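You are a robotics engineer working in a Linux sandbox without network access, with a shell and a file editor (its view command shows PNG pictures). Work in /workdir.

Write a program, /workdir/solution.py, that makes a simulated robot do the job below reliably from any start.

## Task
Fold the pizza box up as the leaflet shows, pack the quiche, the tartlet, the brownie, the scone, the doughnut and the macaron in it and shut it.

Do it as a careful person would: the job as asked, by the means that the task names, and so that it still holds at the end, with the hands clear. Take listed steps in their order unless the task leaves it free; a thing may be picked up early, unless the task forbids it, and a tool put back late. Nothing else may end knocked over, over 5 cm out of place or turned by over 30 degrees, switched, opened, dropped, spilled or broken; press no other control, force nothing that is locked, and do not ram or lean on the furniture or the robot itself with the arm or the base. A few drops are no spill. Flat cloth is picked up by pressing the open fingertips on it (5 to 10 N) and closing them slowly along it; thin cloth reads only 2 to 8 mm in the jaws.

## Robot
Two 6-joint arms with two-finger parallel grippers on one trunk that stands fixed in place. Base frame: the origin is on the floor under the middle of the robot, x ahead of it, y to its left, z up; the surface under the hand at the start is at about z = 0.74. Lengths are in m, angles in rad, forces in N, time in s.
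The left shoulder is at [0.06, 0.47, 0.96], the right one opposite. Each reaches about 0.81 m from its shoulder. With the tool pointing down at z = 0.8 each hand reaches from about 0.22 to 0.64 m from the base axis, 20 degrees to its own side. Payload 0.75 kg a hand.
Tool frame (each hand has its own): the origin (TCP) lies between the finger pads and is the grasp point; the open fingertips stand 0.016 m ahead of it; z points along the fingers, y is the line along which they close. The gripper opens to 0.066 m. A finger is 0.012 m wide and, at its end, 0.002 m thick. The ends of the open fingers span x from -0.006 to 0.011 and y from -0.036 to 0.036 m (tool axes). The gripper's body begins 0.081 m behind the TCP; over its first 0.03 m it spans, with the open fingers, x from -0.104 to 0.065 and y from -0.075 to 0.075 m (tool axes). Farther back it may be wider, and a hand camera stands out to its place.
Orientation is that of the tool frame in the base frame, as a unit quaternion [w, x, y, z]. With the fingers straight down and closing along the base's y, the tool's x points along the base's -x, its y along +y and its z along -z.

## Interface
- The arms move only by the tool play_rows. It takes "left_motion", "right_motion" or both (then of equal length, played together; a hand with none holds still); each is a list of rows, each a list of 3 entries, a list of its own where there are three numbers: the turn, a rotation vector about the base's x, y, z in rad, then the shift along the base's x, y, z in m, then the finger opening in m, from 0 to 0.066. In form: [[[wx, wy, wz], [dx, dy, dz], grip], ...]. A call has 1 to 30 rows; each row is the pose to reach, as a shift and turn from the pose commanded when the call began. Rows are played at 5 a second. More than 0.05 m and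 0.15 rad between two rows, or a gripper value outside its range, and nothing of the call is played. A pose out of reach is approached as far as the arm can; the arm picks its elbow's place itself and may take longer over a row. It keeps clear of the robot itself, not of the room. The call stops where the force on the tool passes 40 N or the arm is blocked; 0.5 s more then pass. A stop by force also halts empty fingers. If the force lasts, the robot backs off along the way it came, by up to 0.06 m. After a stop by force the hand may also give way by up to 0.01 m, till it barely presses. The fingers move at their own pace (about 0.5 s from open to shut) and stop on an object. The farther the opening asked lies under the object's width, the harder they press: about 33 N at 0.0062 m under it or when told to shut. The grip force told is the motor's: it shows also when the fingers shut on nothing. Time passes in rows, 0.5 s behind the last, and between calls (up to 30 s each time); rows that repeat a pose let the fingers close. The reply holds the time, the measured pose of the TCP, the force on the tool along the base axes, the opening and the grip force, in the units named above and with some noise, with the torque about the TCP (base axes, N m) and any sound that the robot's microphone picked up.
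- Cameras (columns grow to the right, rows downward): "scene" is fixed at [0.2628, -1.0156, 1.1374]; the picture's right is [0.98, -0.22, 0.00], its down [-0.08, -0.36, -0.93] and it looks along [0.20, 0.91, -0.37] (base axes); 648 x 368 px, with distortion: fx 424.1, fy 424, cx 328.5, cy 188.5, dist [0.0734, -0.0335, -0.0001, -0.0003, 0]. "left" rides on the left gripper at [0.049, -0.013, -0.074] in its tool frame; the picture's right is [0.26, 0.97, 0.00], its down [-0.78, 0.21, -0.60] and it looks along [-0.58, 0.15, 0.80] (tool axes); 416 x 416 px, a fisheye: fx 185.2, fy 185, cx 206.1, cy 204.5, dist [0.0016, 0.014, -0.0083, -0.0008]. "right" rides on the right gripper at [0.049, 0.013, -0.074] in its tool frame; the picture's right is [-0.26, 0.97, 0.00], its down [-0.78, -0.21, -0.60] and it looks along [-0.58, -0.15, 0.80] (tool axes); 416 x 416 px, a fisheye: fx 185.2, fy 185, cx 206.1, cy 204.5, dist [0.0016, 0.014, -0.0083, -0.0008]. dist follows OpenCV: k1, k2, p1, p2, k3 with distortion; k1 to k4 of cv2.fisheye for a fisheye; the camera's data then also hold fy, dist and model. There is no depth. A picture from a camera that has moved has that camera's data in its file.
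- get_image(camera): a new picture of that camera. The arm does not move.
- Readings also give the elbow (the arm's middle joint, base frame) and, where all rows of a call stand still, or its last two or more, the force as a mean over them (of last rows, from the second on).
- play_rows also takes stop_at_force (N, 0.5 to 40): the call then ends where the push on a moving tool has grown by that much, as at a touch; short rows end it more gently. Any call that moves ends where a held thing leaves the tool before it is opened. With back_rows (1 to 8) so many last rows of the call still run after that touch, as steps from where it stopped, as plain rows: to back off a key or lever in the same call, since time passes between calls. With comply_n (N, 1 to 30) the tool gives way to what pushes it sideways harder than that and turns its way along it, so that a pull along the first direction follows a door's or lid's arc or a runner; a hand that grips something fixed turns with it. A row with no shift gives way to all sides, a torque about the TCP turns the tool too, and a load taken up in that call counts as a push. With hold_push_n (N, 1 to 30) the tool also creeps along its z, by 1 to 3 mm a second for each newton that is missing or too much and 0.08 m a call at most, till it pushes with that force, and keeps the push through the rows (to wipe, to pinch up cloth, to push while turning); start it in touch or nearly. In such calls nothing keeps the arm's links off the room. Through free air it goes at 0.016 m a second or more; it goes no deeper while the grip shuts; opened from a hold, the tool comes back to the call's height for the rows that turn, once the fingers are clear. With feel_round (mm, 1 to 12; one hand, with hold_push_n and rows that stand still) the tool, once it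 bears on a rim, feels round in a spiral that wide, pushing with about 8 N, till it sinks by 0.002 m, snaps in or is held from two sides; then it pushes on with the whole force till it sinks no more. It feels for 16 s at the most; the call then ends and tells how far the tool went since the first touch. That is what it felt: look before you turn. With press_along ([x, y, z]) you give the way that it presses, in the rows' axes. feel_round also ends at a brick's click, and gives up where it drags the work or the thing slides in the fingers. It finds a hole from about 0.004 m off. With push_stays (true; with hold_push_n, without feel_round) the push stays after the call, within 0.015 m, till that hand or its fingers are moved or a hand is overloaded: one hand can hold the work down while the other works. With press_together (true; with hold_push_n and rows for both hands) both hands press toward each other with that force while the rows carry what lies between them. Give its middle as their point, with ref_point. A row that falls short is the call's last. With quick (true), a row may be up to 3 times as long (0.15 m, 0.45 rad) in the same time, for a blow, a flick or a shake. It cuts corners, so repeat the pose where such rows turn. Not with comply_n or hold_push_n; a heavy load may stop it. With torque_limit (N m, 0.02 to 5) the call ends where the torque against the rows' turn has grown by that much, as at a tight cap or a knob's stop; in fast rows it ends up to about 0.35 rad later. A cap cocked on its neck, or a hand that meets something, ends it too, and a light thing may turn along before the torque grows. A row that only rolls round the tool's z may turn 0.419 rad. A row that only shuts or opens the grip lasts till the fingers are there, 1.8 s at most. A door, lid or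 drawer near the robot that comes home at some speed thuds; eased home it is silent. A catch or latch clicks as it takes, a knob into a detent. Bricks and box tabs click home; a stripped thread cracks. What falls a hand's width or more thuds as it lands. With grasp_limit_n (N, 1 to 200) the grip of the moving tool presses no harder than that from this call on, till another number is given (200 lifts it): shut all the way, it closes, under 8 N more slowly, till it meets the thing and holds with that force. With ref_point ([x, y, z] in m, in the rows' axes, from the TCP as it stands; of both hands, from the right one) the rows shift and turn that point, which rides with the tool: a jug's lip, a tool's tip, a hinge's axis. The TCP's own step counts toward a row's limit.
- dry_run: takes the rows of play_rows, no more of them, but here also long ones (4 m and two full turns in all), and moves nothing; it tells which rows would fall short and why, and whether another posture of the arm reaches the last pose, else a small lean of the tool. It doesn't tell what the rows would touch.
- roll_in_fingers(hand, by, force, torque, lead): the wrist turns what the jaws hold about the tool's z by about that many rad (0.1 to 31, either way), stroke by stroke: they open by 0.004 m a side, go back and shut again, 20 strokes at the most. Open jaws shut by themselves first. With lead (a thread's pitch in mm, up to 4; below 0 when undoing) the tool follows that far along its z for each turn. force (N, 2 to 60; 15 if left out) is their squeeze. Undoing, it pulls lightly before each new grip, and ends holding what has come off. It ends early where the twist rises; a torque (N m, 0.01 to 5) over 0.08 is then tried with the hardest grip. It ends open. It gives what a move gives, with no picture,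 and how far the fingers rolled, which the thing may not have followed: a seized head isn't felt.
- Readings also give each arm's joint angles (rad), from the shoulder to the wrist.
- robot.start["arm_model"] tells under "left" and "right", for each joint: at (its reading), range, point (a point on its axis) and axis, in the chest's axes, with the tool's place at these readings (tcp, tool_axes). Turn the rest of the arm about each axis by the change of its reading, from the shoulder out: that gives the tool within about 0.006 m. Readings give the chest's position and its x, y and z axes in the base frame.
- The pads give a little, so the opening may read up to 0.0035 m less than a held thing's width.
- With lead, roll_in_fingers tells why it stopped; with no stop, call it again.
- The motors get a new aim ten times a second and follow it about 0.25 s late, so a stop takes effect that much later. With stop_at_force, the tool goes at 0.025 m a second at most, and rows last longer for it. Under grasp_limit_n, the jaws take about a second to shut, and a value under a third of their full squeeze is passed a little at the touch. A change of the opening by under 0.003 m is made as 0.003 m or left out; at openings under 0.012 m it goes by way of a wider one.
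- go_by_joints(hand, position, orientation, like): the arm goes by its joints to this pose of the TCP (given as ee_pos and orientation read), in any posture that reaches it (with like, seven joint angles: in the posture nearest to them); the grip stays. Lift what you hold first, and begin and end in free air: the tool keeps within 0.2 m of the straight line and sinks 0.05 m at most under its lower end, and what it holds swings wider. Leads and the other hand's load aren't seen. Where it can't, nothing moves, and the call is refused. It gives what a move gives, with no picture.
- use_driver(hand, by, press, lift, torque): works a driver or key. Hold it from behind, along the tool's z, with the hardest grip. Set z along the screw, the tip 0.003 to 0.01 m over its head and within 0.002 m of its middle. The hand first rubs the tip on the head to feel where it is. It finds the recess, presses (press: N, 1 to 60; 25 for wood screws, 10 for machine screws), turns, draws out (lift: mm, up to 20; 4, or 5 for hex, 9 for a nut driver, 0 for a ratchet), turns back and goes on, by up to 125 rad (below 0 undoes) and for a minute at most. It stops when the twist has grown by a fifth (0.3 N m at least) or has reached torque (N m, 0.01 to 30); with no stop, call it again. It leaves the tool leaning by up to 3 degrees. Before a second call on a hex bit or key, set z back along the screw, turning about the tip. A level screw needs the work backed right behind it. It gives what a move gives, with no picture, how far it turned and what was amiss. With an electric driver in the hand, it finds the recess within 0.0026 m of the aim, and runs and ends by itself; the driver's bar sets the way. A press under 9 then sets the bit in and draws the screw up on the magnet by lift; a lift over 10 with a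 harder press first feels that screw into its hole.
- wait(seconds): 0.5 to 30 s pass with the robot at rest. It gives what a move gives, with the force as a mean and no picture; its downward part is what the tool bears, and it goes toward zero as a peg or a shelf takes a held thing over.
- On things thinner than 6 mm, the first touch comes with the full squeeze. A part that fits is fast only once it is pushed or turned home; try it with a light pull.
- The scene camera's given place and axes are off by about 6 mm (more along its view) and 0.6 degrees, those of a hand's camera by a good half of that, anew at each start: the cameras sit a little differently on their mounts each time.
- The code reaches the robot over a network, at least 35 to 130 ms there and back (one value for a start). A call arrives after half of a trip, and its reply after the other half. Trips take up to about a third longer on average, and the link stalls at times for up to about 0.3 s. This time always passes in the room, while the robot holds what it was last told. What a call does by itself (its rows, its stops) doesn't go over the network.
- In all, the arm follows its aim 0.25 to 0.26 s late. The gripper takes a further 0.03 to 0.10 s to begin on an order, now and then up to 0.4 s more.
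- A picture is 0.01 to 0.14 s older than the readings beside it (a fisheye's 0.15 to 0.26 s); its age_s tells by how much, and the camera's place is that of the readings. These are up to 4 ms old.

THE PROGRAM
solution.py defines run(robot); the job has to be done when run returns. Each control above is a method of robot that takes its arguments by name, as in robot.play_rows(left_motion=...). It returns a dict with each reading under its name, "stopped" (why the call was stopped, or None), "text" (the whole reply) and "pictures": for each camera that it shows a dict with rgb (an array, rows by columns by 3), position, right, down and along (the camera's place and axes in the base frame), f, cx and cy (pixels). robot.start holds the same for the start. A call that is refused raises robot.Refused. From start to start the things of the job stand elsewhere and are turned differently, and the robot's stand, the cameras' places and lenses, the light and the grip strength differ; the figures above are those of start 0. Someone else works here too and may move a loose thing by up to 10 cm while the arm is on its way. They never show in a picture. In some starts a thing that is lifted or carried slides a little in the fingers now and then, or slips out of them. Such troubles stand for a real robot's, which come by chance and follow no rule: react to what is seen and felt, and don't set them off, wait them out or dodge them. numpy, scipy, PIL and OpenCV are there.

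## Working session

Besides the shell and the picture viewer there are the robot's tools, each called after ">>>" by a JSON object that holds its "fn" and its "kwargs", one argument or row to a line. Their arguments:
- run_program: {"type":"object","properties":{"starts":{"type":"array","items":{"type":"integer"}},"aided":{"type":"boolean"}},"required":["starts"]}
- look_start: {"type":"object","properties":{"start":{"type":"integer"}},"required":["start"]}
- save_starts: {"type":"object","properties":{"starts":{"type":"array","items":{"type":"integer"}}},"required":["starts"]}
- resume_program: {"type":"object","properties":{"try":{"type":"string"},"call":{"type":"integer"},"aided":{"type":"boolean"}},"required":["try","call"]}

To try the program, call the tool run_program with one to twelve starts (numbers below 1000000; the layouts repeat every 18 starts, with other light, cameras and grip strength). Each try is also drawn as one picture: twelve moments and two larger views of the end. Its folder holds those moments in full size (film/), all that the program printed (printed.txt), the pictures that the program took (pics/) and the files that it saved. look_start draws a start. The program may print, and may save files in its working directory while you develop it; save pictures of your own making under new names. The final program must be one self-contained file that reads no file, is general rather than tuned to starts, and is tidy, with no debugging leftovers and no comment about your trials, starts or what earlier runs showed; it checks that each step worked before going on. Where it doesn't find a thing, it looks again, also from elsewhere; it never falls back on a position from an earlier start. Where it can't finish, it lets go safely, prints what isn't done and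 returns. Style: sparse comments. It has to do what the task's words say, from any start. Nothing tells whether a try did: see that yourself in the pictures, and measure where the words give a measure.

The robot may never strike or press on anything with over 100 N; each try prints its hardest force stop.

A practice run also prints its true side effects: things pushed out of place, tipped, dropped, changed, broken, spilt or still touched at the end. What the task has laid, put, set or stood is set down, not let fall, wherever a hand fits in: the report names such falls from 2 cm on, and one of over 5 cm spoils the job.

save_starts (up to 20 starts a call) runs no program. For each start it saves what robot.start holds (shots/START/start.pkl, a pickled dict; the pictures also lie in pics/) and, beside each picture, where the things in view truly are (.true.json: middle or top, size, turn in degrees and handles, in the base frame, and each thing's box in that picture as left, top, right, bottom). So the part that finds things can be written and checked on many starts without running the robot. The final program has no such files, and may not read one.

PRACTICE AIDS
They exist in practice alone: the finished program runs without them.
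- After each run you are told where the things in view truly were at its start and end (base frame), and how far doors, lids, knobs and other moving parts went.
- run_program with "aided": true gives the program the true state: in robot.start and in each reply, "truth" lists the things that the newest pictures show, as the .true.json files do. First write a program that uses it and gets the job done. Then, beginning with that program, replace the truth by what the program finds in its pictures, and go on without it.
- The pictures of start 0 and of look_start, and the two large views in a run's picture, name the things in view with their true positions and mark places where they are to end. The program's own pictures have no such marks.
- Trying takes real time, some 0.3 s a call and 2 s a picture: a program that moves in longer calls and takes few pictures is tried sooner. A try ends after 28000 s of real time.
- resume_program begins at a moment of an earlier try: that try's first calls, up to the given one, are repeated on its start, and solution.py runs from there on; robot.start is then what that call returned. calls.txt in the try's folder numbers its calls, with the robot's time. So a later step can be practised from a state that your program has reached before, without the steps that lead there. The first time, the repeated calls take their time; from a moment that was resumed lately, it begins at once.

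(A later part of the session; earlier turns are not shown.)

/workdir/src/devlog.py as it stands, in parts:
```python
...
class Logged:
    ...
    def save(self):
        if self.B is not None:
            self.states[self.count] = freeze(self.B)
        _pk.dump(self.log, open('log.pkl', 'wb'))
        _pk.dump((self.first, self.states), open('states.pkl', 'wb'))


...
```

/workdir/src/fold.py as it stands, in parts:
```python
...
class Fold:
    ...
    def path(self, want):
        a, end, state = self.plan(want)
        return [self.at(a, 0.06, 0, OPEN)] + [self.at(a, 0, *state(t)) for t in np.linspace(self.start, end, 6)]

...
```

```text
truly, at the start (base frame, m): pizza box middle [0.448, -0.256, 0.741], turned 166.0 degrees; quiche middle [0.541, 0.11, 0.759], turned 98.0 degrees; pizza box inside top [0.448, -0.258, 0.743], turned 166.0 degrees; tartlet middle [0.529, 0.192, 0.759], turned 98.0 degrees; brownie middle [0.459, 0.099, 0.76], turned 98.0 degrees; scone middle [0.448, 0.18, 0.763], turned 98.0 degrees; doughnut middle [0.378, 0.087, 0.761], turned 98.0 degrees; macaron middle [0.367, 0.168, 0.761], turned 98.0 degrees; pizza box right front ear middle [0.36, -0.103, 0.741], turned to -0.0 degrees (shut 90.0, open 0.0); pizza box right side middle [0.33, -0.227, 0.741], turned to 0.0 degrees (shut 90.0, open 0.0); pizza box front wall middle [0.478, -0.133, 0.741], turned to -0.0 degrees (shut 90.0, open 0.0); pizza box wall top middle [0.485, -0.106, 0.741], turned to -0.0 degrees (shut 90.0, open 0.0); pizza box inner wall middle [0.492, -0.078, 0.741], turned to 0.0 degrees (shut 90.0, open 0.0); pastry board middle [0.454, 0.139, 0.745], turned 98.0 degrees; pizza box right back ear middle [0.3, -0.35, 0.741], turned to 0.0 degrees (shut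 90.0, open 0.0); pizza box left front ear middle [0.596, -0.161, 0.741], turned to -0.0 degrees (shut 90.0, open 0.0)
truly, at the end (base frame, m): pizza box middle [0.367, -0.07, 0.741], turned 179.0 degrees; pizza box inside top [0.367, -0.072, 0.743], turned 179.0 degrees; pizza box back wall middle [0.366, -0.173, 0.767], turned to 87.6 degrees (shut 90.0, open 0.0); pizza box lid middle [0.367, -0.077, 0.788], turned to 94.3 degrees (shut 90.0, open 0.0); pizza box right lid wing middle [0.276, -0.073, 0.768], turned to 93.8 degrees (shut 90.0, open 0.0); pizza box right side middle [0.271, -0.069, 0.767], turned to 89.6 degrees (shut 90.0, open 0.0); pastry board middle [0.454, 0.139, 0.745], turned 98.0 degrees; pizza box wall top middle [0.368, 0.029, 0.792], turned to 89.7 degrees (shut 90.0, open 0.0); pizza box front wall middle [0.368, 0.032, 0.767], turned to 89.4 degrees (shut 90.0, open 0.0); pizza box inner wall middle [0.368, 0.025, 0.767], turned to 89.4 degrees (shut 90.0, open 0.0); pizza box left side middle [0.464, -0.071, 0.767], turned to 89.6 degrees (shut 90.0, open 0.0)
truly, parts that move: pizza box right front ear turns from 90 (shut) to 0 (open) degrees: -0 at the start, -5.2 to 172 on the way, 89.6 at the end; pizza box right side turns from 90 (shut) to 0 (open) degrees: 0 at the start, 0 to 137.1 on the way, 89.6 at the end; pizza box front wall turns from 90 (shut) to 0 (open) degrees: -0 at the start, -0.3 to 91 on the way, 89.4 at the end; pizza box wall top turns from 90 (shut) to 0 (open) degrees: -0 at the start, -0.2 to 98.2 on the way, 89.7 at the end; pizza box inner wall turns from 90 (shut) to 0 (open) degrees: 0 at the start, 0 to 110 on the way, 89.4 at the end; pizza box right back ear turns from 90 (shut) to 0 (open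) degrees: 0 at the start, -5.2 to 172 on the way, 89.4 at the end; pizza box left front ear turns from 90 (shut) to 0 (open) degrees: -0 at the start, -9.6 to 172 on the way, 89.6 at the end; pizza box back wall turns from 90 (shut) to 0 (open) degrees: -0 at the start, -1.6 to 90.5 on the way, 87.6 at the end
The box is folded, packed and shut.

start 177: the program ran to its end; ended at 1244 s after 761 calls; force stops 1, the hardest at 41 N; side effects: none; picture: runs/154_start177/film.png
truly, at the start (base frame, m): pizza box middle [0.385, -0.156, 0.741], turned -178.0 degrees; quiche middle [0.52, 0.246, 0.759], turned 143.0 degrees; pizza box inside top [0.385, -0.158, 0.743], turned -178.0 degrees; tartlet middle [0.454, 0.294, 0.759], turned 143.0 degrees; brownie middle [0.471, 0.18, 0.76], turned 143.0 degrees; scone middle [0.405, 0.229, 0.763], turned 143.0 degrees; doughnut middle [0.422, 0.114, 0.761], turned 143.0 degrees; macaron middle [0.356, 0.163, 0.761], turned 143.0 degrees; pastry board middle [0.438, 0.204, 0.745], turned 143.0 degrees; pizza box front wall middle [0.381, -0.03, 0.741], turned to -0.0 degrees (shut 90.0, open 0.0); pizza box right side middle [0.263, -0.16, 0.741], turned to 0.0 degrees (shut 90.0, open 0.0); pizza box right front ear middle [0.26, -0.033, 0.741], turned to -0.0 degrees (shut 90.0, open 0.0); pizza box wall top middle [0.38, -0.001, 0.741], turned to -0.0 degrees (shut 90.0, open 0.0); pizza box inner wall middle [0.379, 0.027, 0.741], turned to 0.0 degrees (shut 90.0, open 0.0); pizza box left side middle [0.506, -0.153, 0.741], turned to 0.0 degrees (shut 90.0, open 0.0); pizza box left front ear middle [0.503, -0.026, 0.741], turned to -0.0 degrees (shut 90.0, open 0.0)
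truly, at the end (base frame, m): pizza box middle [0.365, -0.055, 0.741], turned 179.0 degrees; pizza box inside top [0.365, -0.057, 0.743], turned 179.0 degrees; pizza box back wall middle [0.364, -0.158, 0.767], turned to 87.6 degrees (shut 90.0, open 0.0); pastry board middle [0.438, 0.204, 0.745], turned 143.0 degrees; pizza box lid middle [0.365, -0.062, 0.788], turned to 94.3 degrees (shut 90.0, open 0.0); pizza box right lid wing middle [0.274, -0.059, 0.768], turned to 91.6 degrees (shut 90.0, open 0.0); pizza box right side middle [0.269, -0.054, 0.767], turned to 89.6 degrees (shut 90.0, open 0.0); pizza box wall top middle [0.366, 0.043, 0.791], turned to 90.6 degrees (shut 90.0, open 0.0); pizza box front wall middle [0.366, 0.046, 0.767], turned to 89.4 degrees (shut 90.0, open 0.0); pizza box inner wall middle [0.366, 0.039, 0.767], turned to 88.5 degrees (shut 90.0, open 0.0); pizza box left side middle [0.462, -0.056, 0.767], turned to 89.6 degrees (shut 90.0, open 0.0)
truly, parts that move: pizza box front wall turns from 90 (shut) to 0 (open) degrees: -0 at the start, -0 to 91 on the way, 89.4 at the end; pizza box right side turns from 90 (shut) to 0 (open) degrees: 0 at the start, 0 to 137.7 on the way, 89.6 at the end; pizza box right front ear turns from 90 (shut) to 0 (open) degrees: -0 at the start, -6.5 to 172 on the way, 89.6 at the end; pizza box wall top turns from 90 (shut) to 0 (open) degrees: -0 at the start, -0.3 to 98.4 on the way, 90.6 at the end; pizza box inner wall turns from 90 (shut) to 0 (open) degrees: 0 at the start, 0 to 109.3 on the way, 88.5 at the end; pizza box left side turns from 90 (shut) to 0 (open) degrees: 0 at the start, 0 to 137.9 on the way, 89.6 at the end; pizza box left front ear turns from 90 (shut) to 0 (open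) degrees: -0 at the start, -6.9 to 172 on the way, 89.6 at the end; pizza box back wall turns from 90 (shut) to 0 (open) degrees: -0 at the start, -2 to 90.5 on the way, 87.6 at the end
folding the wing-: stopped in row 2 (right hand): the force on the tool passed its limit at 41 N (the readings are from after the stop); the commanded pose is now the measured one
The box is folded, packed and shut.

start 178: the program ran to its end; ended at 1307 s after 787 calls; force stops 0; side effects: none; picture: runs/154_start178/film.png
truly, at the start (base frame, m): pizza box middle [0.301, -0.146, 0.741], turned 173.0 degrees; quiche middle [0.577, 0.133, 0.759], turned 32.0 degrees; pizza box inside top [0.301, -0.148, 0.743], turned 173.0 degrees; tartlet middle [0.646, 0.177, 0.759], turned 32.0 degrees; brownie middle [0.533, 0.202, 0.76], turned 32.0 degrees; scone middle [0.603, 0.246, 0.763], turned 32.0 degrees; doughnut middle [0.489, 0.272, 0.761], turned 32.0 degrees; macaron middle [0.559, 0.316, 0.761], turned 32.0 degrees; pastry board middle [0.568, 0.224, 0.745], turned 32.0 degrees; pizza box front wall middle [0.317, -0.02, 0.741], turned to -0.0 degrees (shut 90.0, open 0.0); pizza box wall top middle [0.321, 0.008, 0.741], turned to -0.0 degrees (shut 90.0, open 0.0); pizza box inner wall middle [0.324, 0.036, 0.741], turned to 0.0 degrees (shut 90.0, open 0.0); pizza box right front ear middle [0.197, -0.004, 0.741], turned to -0.0 degrees (shut 90.0, open 0.0); pizza box right side middle [0.18, -0.131, 0.741], turned to 0.0 degrees (shut 90.0, open 0.0); pizza box left front ear middle [0.438, -0.035, 0.741], turned to -0.0 degrees (shut 90.0, open 0.0); pizza box left side middle [0.422, -0.162, 0.741], turned to 0.0 degrees (shut 90.0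, open 0.0)
truly, at the end (base frame, m): pizza box middle [0.365, -0.05, 0.741], turned 179.0 degrees; pizza box inside top [0.365, -0.051, 0.743], turned 179.0 degrees; pizza box right back ear middle [0.295, -0.147, 0.767], turned to 89.4 degrees (shut 90.0, open 0.0); pizza box back wall middle [0.364, -0.152, 0.767], turned to 87.6 degrees (shut 90.0, open 0.0); pizza box lid middle [0.365, -0.057, 0.788], turned to 94.3 degrees (shut 90.0, open 0.0); pizza box wall top middle [0.366, 0.049, 0.792], turned to 89.7 degrees (shut 90.0, open 0.0); pizza box right lid wing middle [0.274, -0.053, 0.768], turned to 93.9 degrees (shut 90.0, open 0.0); pizza box right side middle [0.268, -0.049, 0.767], turned to 89.6 degrees (shut 90.0, open 0.0); pizza box front wall middle [0.366, 0.052, 0.767], turned to 89.4 degrees (shut 90.0, open 0.0); pizza box inner wall middle [0.366, 0.045, 0.767], turned to 89.5 degrees (shut 90.0, open 0.0); pastry board middle [0.568, 0.224, 0.745], turned 32.0 degrees; pizza box left side middle [0.462, -0.051, 0.767], turned to 89.6 degrees (shut 90.0, open 0.0)
truly, parts that move: pizza box front wall turns from 90 (shut) to 0 (open) degrees: -0 at the start, -0 to 90.9 on the way, 89.4 at the end; pizza box wall top turns from 90 (shut) to 0 (open) degrees: -0 at the start, -0.3 to 97.8 on the way, 89.7 at the end; pizza box inner wall turns from 90 (shut) to 0 (open) degrees: 0 at the start, 0 to 109 on the way, 89.5 at the end; pizza box right front ear turns from 90 (shut) to 0 (open) degrees: -0 at the start, -7.9 to 165.5 on the way, 89.6 at the end; pizza box right side turns from 90 (shut) to 0 (open) degrees: 0 at the start, 0 to 138.4 on the way, 89.6 at the end; pizza box left front ear turns from 90 (shut) to 0 (open)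 degrees: -0 at the start, -6.4 to 172 on the way, 89.6 at the end; pizza box left side turns from 90 (shut) to 0 (open) degrees: 0 at the start, 0 to 137.7 on the way, 89.6 at the end; pizza box back wall turns from 90 (shut) to 0 (open) degrees: -0 at the start, -1.4 to 90.5 on the way, 87.6 at the end
The box is folded, packed and shut.

start 179: the program ran to its end; ended at 1157 s after 719 calls; force stops 0; side effects: none; picture: runs/154_start179/film.png
truly, at the start (base frame, m): pizza box middle [0.394, -0.216, 0.741], turned 166.0 degrees; quiche middle [0.491, 0.295, 0.759], turned -146.0 degrees; pizza box inside top [0.394, -0.217, 0.743], turned 166.0 degrees; tartlet middle [0.423, 0.249, 0.759], turned -146.0 degrees; brownie middle [0.537, 0.227, 0.76], turned -146.0 degrees; scone middle [0.468, 0.181, 0.763], turned -146.0 degrees; doughnut middle [0.582, 0.158, 0.761], turned -146.0 degrees; macaron middle [0.514, 0.113, 0.761], turned -146.0 degrees; pizza box right front ear middle [0.306, -0.063, 0.741], turned to -0.0 degrees (shut 90.0, open 0.0); pastry board middle [0.503, 0.204, 0.745], turned -146.0 degrees; pizza box front wall middle [0.424, -0.092, 0.741], turned to -0.0 degrees (shut 90.0, open 0.0); pizza box wall top middle [0.431, -0.065, 0.741], turned to -0.0 degrees (shut 90.0, open 0.0); pizza box inner wall middle [0.437, -0.038, 0.741], turned to 0.0 degrees (shut 90.0, open 0.0); pizza box right side middle [0.276, -0.187, 0.741], turned to 0.0 degrees (shut 90.0, open 0.0); pizza box left front ear middle [0.542, -0.12, 0.741], turned to -0.0 degrees (shut 90.0, open 0.0); pizza box left side middle [0.513, -0.244, 0.741], turned to 0.0 degrees (shut 90.0, open 0.0)
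truly, at the end (base frame, m): pizza box middle [0.364, -0.035, 0.741], turned 180.0 degrees; pizza box inside top [0.364, -0.037, 0.743], turned 180.0 degrees; pizza box right back ear middle [0.295, -0.133, 0.767], turned to 89.4 degrees (shut 90.0, open 0.0); pizza box back wall middle [0.363, -0.138, 0.767], turned to 87.6 degrees (shut 90.0, open 0.0); pizza box wall top middle [0.364, 0.063, 0.791], turned to 91.5 degrees (shut 90.0, open 0.0); pastry board middle [0.503, 0.204, 0.745], turned -146.0 degrees; pizza box front wall middle [0.364, 0.067, 0.767], turned to 89.5 degrees (shut 90.0, open 0.0); pizza box lid middle [0.364, -0.042, 0.788], turned to 94.4 degrees (shut 90.0, open 0.0); pizza box inner wall middle [0.364, 0.06, 0.767], turned to 88.9 degrees (shut 90.0, open 0.0); pizza box right lid wing middle [0.273, -0.039, 0.768], turned to 94.8 degrees (shut 90.0, open 0.0); pizza box right side middle [0.267, -0.035, 0.767], turned to 89.6 degrees (shut 90.0, open 0.0); pizza box left side middle [0.46, -0.036, 0.767], turned to 89.6 degrees (shut 90.0, open 0.0)
truly, parts that move: pizza box right front ear turns from 90 (shut) to 0 (open) degrees: -0 at the start, -9.3 to 172 on the way, 89.6 at the end; pizza box front wall turns from 90 (shut) to 0 (open) degrees: -0 at the start, -0.1 to 91.1 on the way, 89.5 at the end; pizza box wall top turns from 90 (shut) to 0 (open) degrees: -0 at the start, -0.2 to 93.4 on the way, 91.5 at the end; pizza box inner wall turns from 90 (shut) to 0 (open) degrees: 0 at the start, 0 to 111.9 on the way, 88.9 at the end; pizza box right side turns from 90 (shut) to 0 (open) degrees: 0 at the start, 0 to 139.1 on the way, 89.6 at the end; pizza box left front ear turns from 90 (shut) to 0 (open) degrees: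 -0 at the start, -8.9 to 172 on the way, 89.6 at the end; pizza box left side turns from 90 (shut) to 0 (open) degrees: 0 at the start, 0 to 138.9 on the way, 89.6 at the end; pizza box back wall turns from 90 (shut) to 0 (open) degrees: -0 at the start, -1.9 to 90.5 on the way, 87.6 at the end
The box is folded, packed and shut.

start 180: the program ran to its end; ended at 1210 s after 756 calls; force stops 0; side effects: none; picture: runs/154_start180/film.png
truly, at the start (base frame, m): pizza box middle [0.435, -0.171, 0.741], turned 179.0 degrees; quiche middle [0.557, 0.168, 0.759], turned -24.0 degrees; pizza box inside top [0.435, -0.173, 0.743], turned 179.0 degrees; tartlet middle [0.632, 0.136, 0.759], turned -24.0 degrees; brownie middle [0.589, 0.244, 0.76], turned -24.0 degrees; scone middle [0.665, 0.211, 0.763], turned -24.0 degrees; doughnut middle [0.622, 0.319, 0.761], turned -24.0 degrees; macaron middle [0.697, 0.286, 0.761], turned -24.0 degrees; pizza box right front ear middle [0.316, -0.042, 0.741], turned to -0.0 degrees (shut 90.0, open 0.0); pizza box right side middle [0.313, -0.169, 0.741], turned to 0.0 degrees (shut 90.0, open 0.0); pizza box front wall middle [0.437, -0.045, 0.741], turned to -0.0 degrees (shut 90.0, open 0.0); pizza box wall top middle [0.438, -0.016, 0.741], turned to -0.0 degrees (shut 90.0, open 0.0); pizza box inner wall middle [0.438, 0.012, 0.741], turned to 0.0 degrees (shut 90.0, open 0.0); pizza box right back ear middle [0.311, -0.295, 0.741], turned to 0.0 degrees (shut 90.0, open 0.0); pizza box left front ear middle [0.559, -0.046, 0.741], turned to -0.0 degrees (shut 90.0, open 0.0); pizza box back wall middle [0.432, -0.298, 0.741], turned to -0.0 degrees (shut 90.0, open 0.0)
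truly, at the end (base frame, m): pizza box middle [0.366, -0.047, 0.741], turned -180.0 degrees; pizza box inside top [0.366, -0.049, 0.743], turned -180.0 degrees; pizza box right back ear middle [0.298, -0.146, 0.767], turned to 89.4 degrees (shut 90.0, open 0.0); pizza box back wall middle [0.367, -0.15, 0.767], turned to 87.6 degrees (shut 90.0, open 0.0); pizza box lid middle [0.366, -0.054, 0.788], turned to 94.3 degrees (shut 90.0, open 0.0); pizza box right lid wing middle [0.275, -0.052, 0.768], turned to 92.7 degrees (shut 90.0, open 0.0); pizza box wall top middle [0.366, 0.052, 0.791], turned to 91.3 degrees (shut 90.0, open 0.0); pizza box right side middle [0.27, -0.047, 0.767], turned to 89.6 degrees (shut 90.0, open 0.0); pizza box front wall middle [0.366, 0.055, 0.767], turned to 89.4 degrees (shut 90.0, open 0.0); pizza box inner wall middle [0.366, 0.048, 0.767], turned to 87.9 degrees (shut 90.0, open 0.0); pizza box lid flap middle [0.366, 0.043, 0.764], turned to 85.4 degrees (shut 90.0, open 0.0); pizza box left side middle [0.463, -0.046, 0.767], turned to 89.6 degrees (shut 90.0, open 0.0); pastry board middle [0.627, 0.227, 0.745], turned -24.0 degrees
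truly, parts that move: pizza box right front ear turns from 90 (shut) to 0 (open) degrees: -0 at the start, -8 to 172 on the way, 89.6 at the end; pizza box right side turns from 90 (shut) to 0 (open) degrees: 0 at the start, 0 to 138.4 on the way, 89.6 at the end; pizza box front wall turns from 90 (shut) to 0 (open) degrees: -0 at the start, -0.1 to 90.7 on the way, 89.4 at the end; pizza box wall top turns from 90 (shut) to 0 (open) degrees: -0 at the start, -0.3 to 98.6 on the way, 91.3 at the end; pizza box inner wall turns from 90 (shut) to 0 (open) degrees: 0 at the start, 0 to 109.6 on the way, 87.9 at the end; pizza box right back ear turns from 90 (shut) to 0 (open) degrees: 0 at the start, -8 to 172 on the way, 89.4 at the end; pizza box left front ear turns from 90 (shut) to 0 (open) degrees: -0 at the start, -27.9 to 172 on the way, 89.6 at the end; pizza box back wall turns from 90 (shut) to 0 (open) degrees: -0 at the start, -1.8 to 90.7 on the way, 87.6 at the end
The box is folded, packed and shut.

start 181: the program ran to its end; ended at 1233 s after 741 calls; force stops 0; side effects: none; picture: runs/154_start181/film.png
truly, at the start (base frame, m): pizza box middle [0.509, -0.207, 0.741], turned -167.0 degrees; quiche middle [0.398, 0.144, 0.759], turned -12.0 degrees; pizza box inside top [0.51, -0.208, 0.743], turned -167.0 degrees; tartlet middle [0.478, 0.127, 0.759], turned -12.0 degrees; brownie middle [0.415, 0.224, 0.76], turned -12.0 degrees; scone middle [0.495, 0.207, 0.763], turned -12.0 degrees; doughnut middle [0.433, 0.304, 0.761], turned -12.0 degrees; macaron middle [0.513, 0.287, 0.761], turned -12.0 degrees; pizza box right front ear middle [0.362, -0.11, 0.741], turned to -0.0 degrees (shut 90.0, open 0.0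); pizza box inner wall middle [0.468, -0.028, 0.741], turned to 0.0 degrees (shut 90.0, open 0.0); pizza box wall top middle [0.474, -0.055, 0.741], turned to -0.0 degrees (shut 90.0, open 0.0); pizza box right side middle [0.391, -0.234, 0.741], turned to 0.0 degrees (shut 90.0, open 0.0); pizza box front wall middle [0.48, -0.083, 0.741], turned to -0.0 degrees (shut 90.0, open 0.0); pastry board middle [0.455, 0.216, 0.745], turned -12.0 degrees; pizza box left front ear middle [0.599, -0.055, 0.741], turned to -0.0 degrees (shut 90.0, open 0.0); pizza box right back ear middle [0.42, -0.357, 0.741], turned to 0.0 degrees (shut 90.0, open 0.0)
truly, at the end (base frame, m): pizza box middle [0.366, -0.047, 0.741], turned 179.0 degrees; pizza box inside top [0.366, -0.049, 0.743], turned 179.0 degrees; pizza box back wall middle [0.363, -0.15, 0.767], turned to 87.6 degrees (shut 90.0, open 0.0); pastry board middle [0.455, 0.216, 0.745], turned -12.0 degrees; pizza box wall top middle [0.368, 0.051, 0.791], turned to 92.5 degrees (shut 90.0, open 0.0); pizza box lid middle [0.366, -0.054, 0.788], turned to 94.3 degrees (shut 90.0, open 0.0); pizza box right lid wing middle [0.274, -0.05, 0.768], turned to 91.1 degrees (shut 90.0, open 0.0); pizza box right side middle [0.269, -0.045, 0.767], turned to 89.6 degrees (shut 90.0, open 0.0); pizza box front wall middle [0.368, 0.054, 0.767], turned to 89.5 degrees (shut 90.0, open 0.0); pizza box inner wall middle [0.368, 0.048, 0.767], turned to 87.9 degrees (shut 90.0, open 0.0); pizza box lid flap middle [0.368, 0.043, 0.764], turned to 84.0 degrees (shut 90.0, open 0.0); pizza box left side middle [0.463, -0.05, 0.767], turned to 89.6 degrees (shut 90.0, open 0.0)
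truly, parts that move: pizza box right front ear turns from 90 (shut) to 0 (open) degrees: -0 at the start, -8.7 to 172 on the way, 89.6 at the end; pizza box inner wall turns from 90 (shut) to 0 (open) degrees: 0 at the start, -0.1 to 109.5 on the way, 87.9 at the end; pizza box wall top turns from 90 (shut) to 0 (open) degrees: -0 at the start, -0.3 to 98.4 on the way, 92.5 at the end; pizza box right side turns from 90 (shut) to 0 (open) degrees: 0 at the start, 0 to 138.8 on the way, 89.6 at the end; pizza box front wall turns from 90 (shut) to 0 (open) degrees: -0 at the start, -0.7 to 90.6 on the way, 89.5 at the end; pizza box left front ear turns from 90 (shut) to 0 (open) degrees: -0 at the start, -27.9 to 172 on the way, 89.6 at the end; pizza box right back ear turns from 90 (shut) to 0 (open) degrees: 0 at the start, -8.7 to 172 on the way, 89.5 at the end; pizza box back wall turns from 90 (shut) to 0 (open) degrees: -0 at the start, -1.2 to 90.5 on the way, 87.6 at the end
The box is folded, packed and shut.
```

```bash
cd /workdir; ls runs/154_start170 runs/154_start170/film; python3 - <<'E'
import glob,os,numpy as np,cv2
from PIL import Image, ImageDraw
def pink(a):
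    h=cv2.cvtColor(a,cv2.COLOR_RGB2HSV)
    return ((h[...,0]>150)&(h[...,0]<175)&(h[...,1]>70)&(h[...,2]>110)).sum()
W=Image.new('RGB',(4*416,3*416))
for k,s in enumerate(range(170,182)):
    d=f'runs/154_start{s}'
    pics=sorted(glob.glob(d+'/pics/*.png'),key=lambda p:int(os.path.basename(p).split('_')[0]))
    lefts=[p for p in pics if p.endswith('left.png')]
    # last left picture in which the doughnut is well in view
    best=None
    for p in lefts[::-1]:
        a=np.array(Image.open(p).convert('RGB'))
        if pink(a)>500:
            best=p;break
    m=Image.open(best).convert('RGB'); ImageDraw.Draw(m).text((3,3),f'{s} {os.path.basename(best)} of {os.path.basename(pics[-1])}',fill=(255,255,0))
    W.paste(m,(k%4*416,k//4*416))
W.save('v/a.png')
E
```

```text
runs/154_start170:
calls.txt
film
film.png
pics
printed.txt
solution.py

runs/154_start170/film:
00_0s.png
01_45s.png
02_94s.png
03_136s.png
04_223s.png
05_342s.png
06_532s.png
07_694s.png
08_859s.png
09_1009s.png
10_1214s.png
11_1421s.png
```

View /workdir/v/a.png

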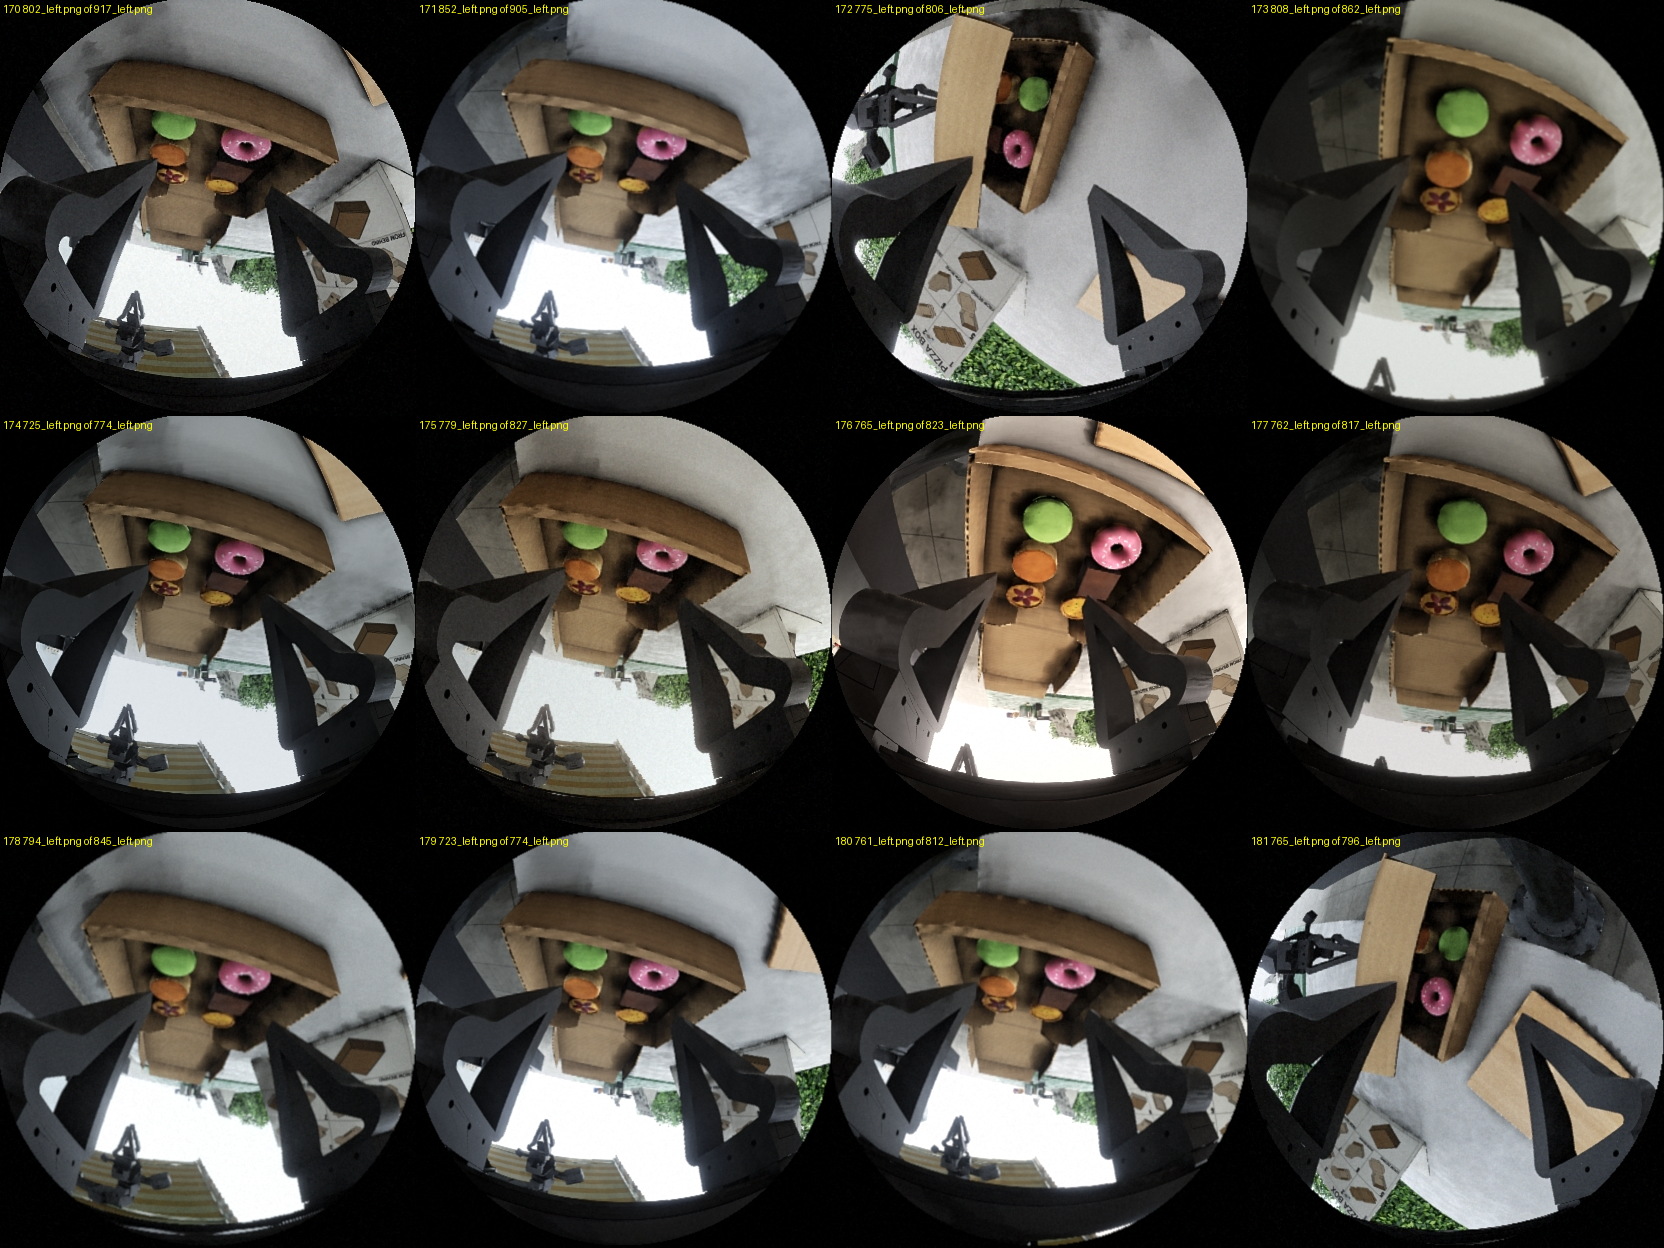

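```bash
cd /workdir; python3 - <<'E'
import glob,os,numpy as np,cv2
from PIL import Image, ImageDraw
W=Image.new('RGB',(4*416,3*300+416))
for k,s in enumerate(range(170,182)):
    p=sorted(glob.glob(f'runs/154_start{s}/film/*.png'))[-1]
    m=Image.open(p).convert('RGB'); w,h=m.size
    m.thumbnail((416,300)); ImageDraw.Draw(m).text((3,3),f'{s} {w}x{h}',fill=(255,255,0))
    W.paste(m,(k%4*416,k//4*300))
def pink(a):
    h=cv2.cvtColor(a,cv2.COLOR_RGB2HSV)
    return ((h[...,0]>150)&(h[...,0]<175)&(h[...,1]>70)&(h[...,2]>110)).sum()
k=0
for s,last in ((172,775),(181,765)):
    pics=sorted(glob.glob(f'runs/154_start{s}/pics/*left.png'),key=lambda p:int(os.path.basename(p).split('_')[0]))
    pics=[p for p in pics if int(os.path.basename(p).split('_')[0])<last-15 and pink(np.array(Image.open(p).convert('RGB')))>300][-2:]
    for p in pics:
        m=Image.open(p).convert('RGB'); ImageDraw.Draw(m).text((3,3),f'{s} {os.path.basename(p)}',fill=(255,255,0)); W.paste(m,(k*416,900)); k+=1
W.save('v/a.png')
E
cat runs/154_start1*/printed.txt | sort | uniq -c | cut -c1-150; cmp solution.py runs/154_start181/solution.py && echo same
```

```text
     12 The box is folded, packed and shut.
      1 folding the front ear-: row 15 (row 15: the arm would meet the other arm; short by 0.033 m and 0.017 rad)
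      1 folding the side-: stopped in row 15 (right hand): the force on the tool passed its limit at 40 N (the readings are from after the stop); the 
      1 folding the wing-: stopped in row 2 (right hand): the force on the tool passed its limit at 41 N (the readings are from after the stop); the c
same
```

View /workdir/v/a.png

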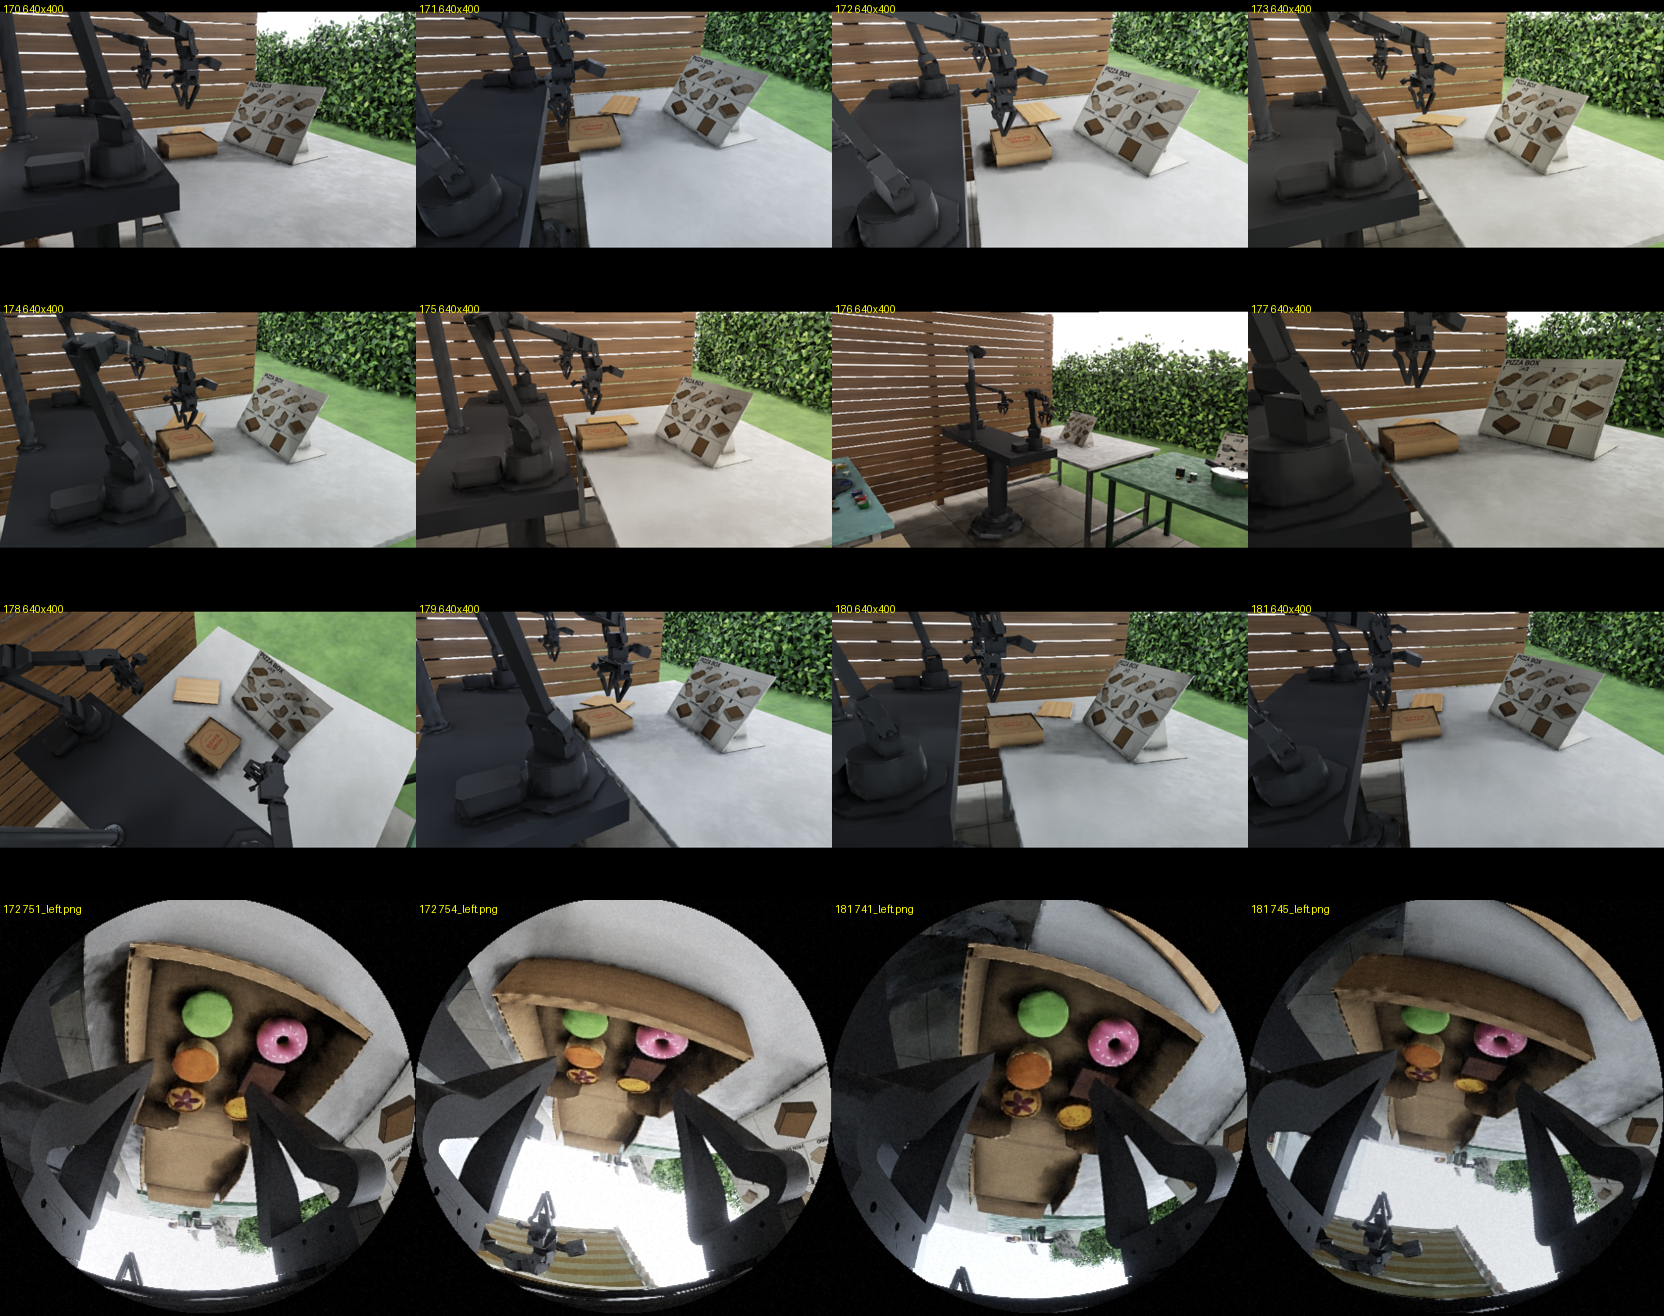

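```bash
cd /workdir; grep -n "open(\|pickle\|truth\|imwrite\|\.save(\|#dev\|tell(\|spotted\|RESUME\|time\.sleep\|TODO" solution.py; grep -n "^import\|^from\|print(" solution.py; grep -n "#" solution.py | cut -c1-170; sed -n '/^def run/,$p' solution.py; head -12 solution.py
```

```text
6:import re
7:from contextlib import contextmanager, suppress
8:from functools import partial
9:from itertools import dropwhile, product
11:import cv2
12:import numpy as np
13:from scipy.spatial.transform import Rotation as Rot
1332:                print(f'{what}: {trouble}')
1341:                print(f'looking again: {trouble}')
2350:            print(f'shutting the lid: {trouble}')
2410:    print('Not done: ' + ', '.join(left) if left else 'The box is folded, packed and shut.')
177:# The box's own frame: x toward its left side, y toward its front, z up from the middle of the card.
762:# Hues as (log red/green, log green/blue).
766:# Radius, height and roundness.
769:# The hues of the top's middle, its rim, the shoulder, the waist and the underside.
1034:            # Friction gives no help to a joint that yields to a heavy load.
1534:        # While the edge sticks to the outer pad, the hand has to roll along with it.
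1577:        # A side that is nipped flat bends its ears outward.
1583:                # The more the hand rolls, the more its own press shuts the jaws.
1615:            # So near the crease a fingertip can stick; standing it up while low levers it out.
1987:# The back wall's and the lid's angles, the upper fingertip's distance from their crease, the hand's tilt and its opening.
2137:            # The pads' friction holds the inner wall up, so they drag down, twist and ease.
def run(robot):
    left = Job(robot).work()
    print('Not done: ' + ', '.join(left) if left else 'The box is folded, packed and shut.')
"""Folds the pizza box, packs the six pastries in it and shuts it.

A model of the blank is fitted to the cameras' pictures before and after every move, together with the errors of both
arms. Each step has a test, and is done again till the pictures show that it holds.
"""
import re
from contextlib import contextmanager, suppress
from functools import partial
from itertools import dropwhile, product

import cv2
import numpy as np
```

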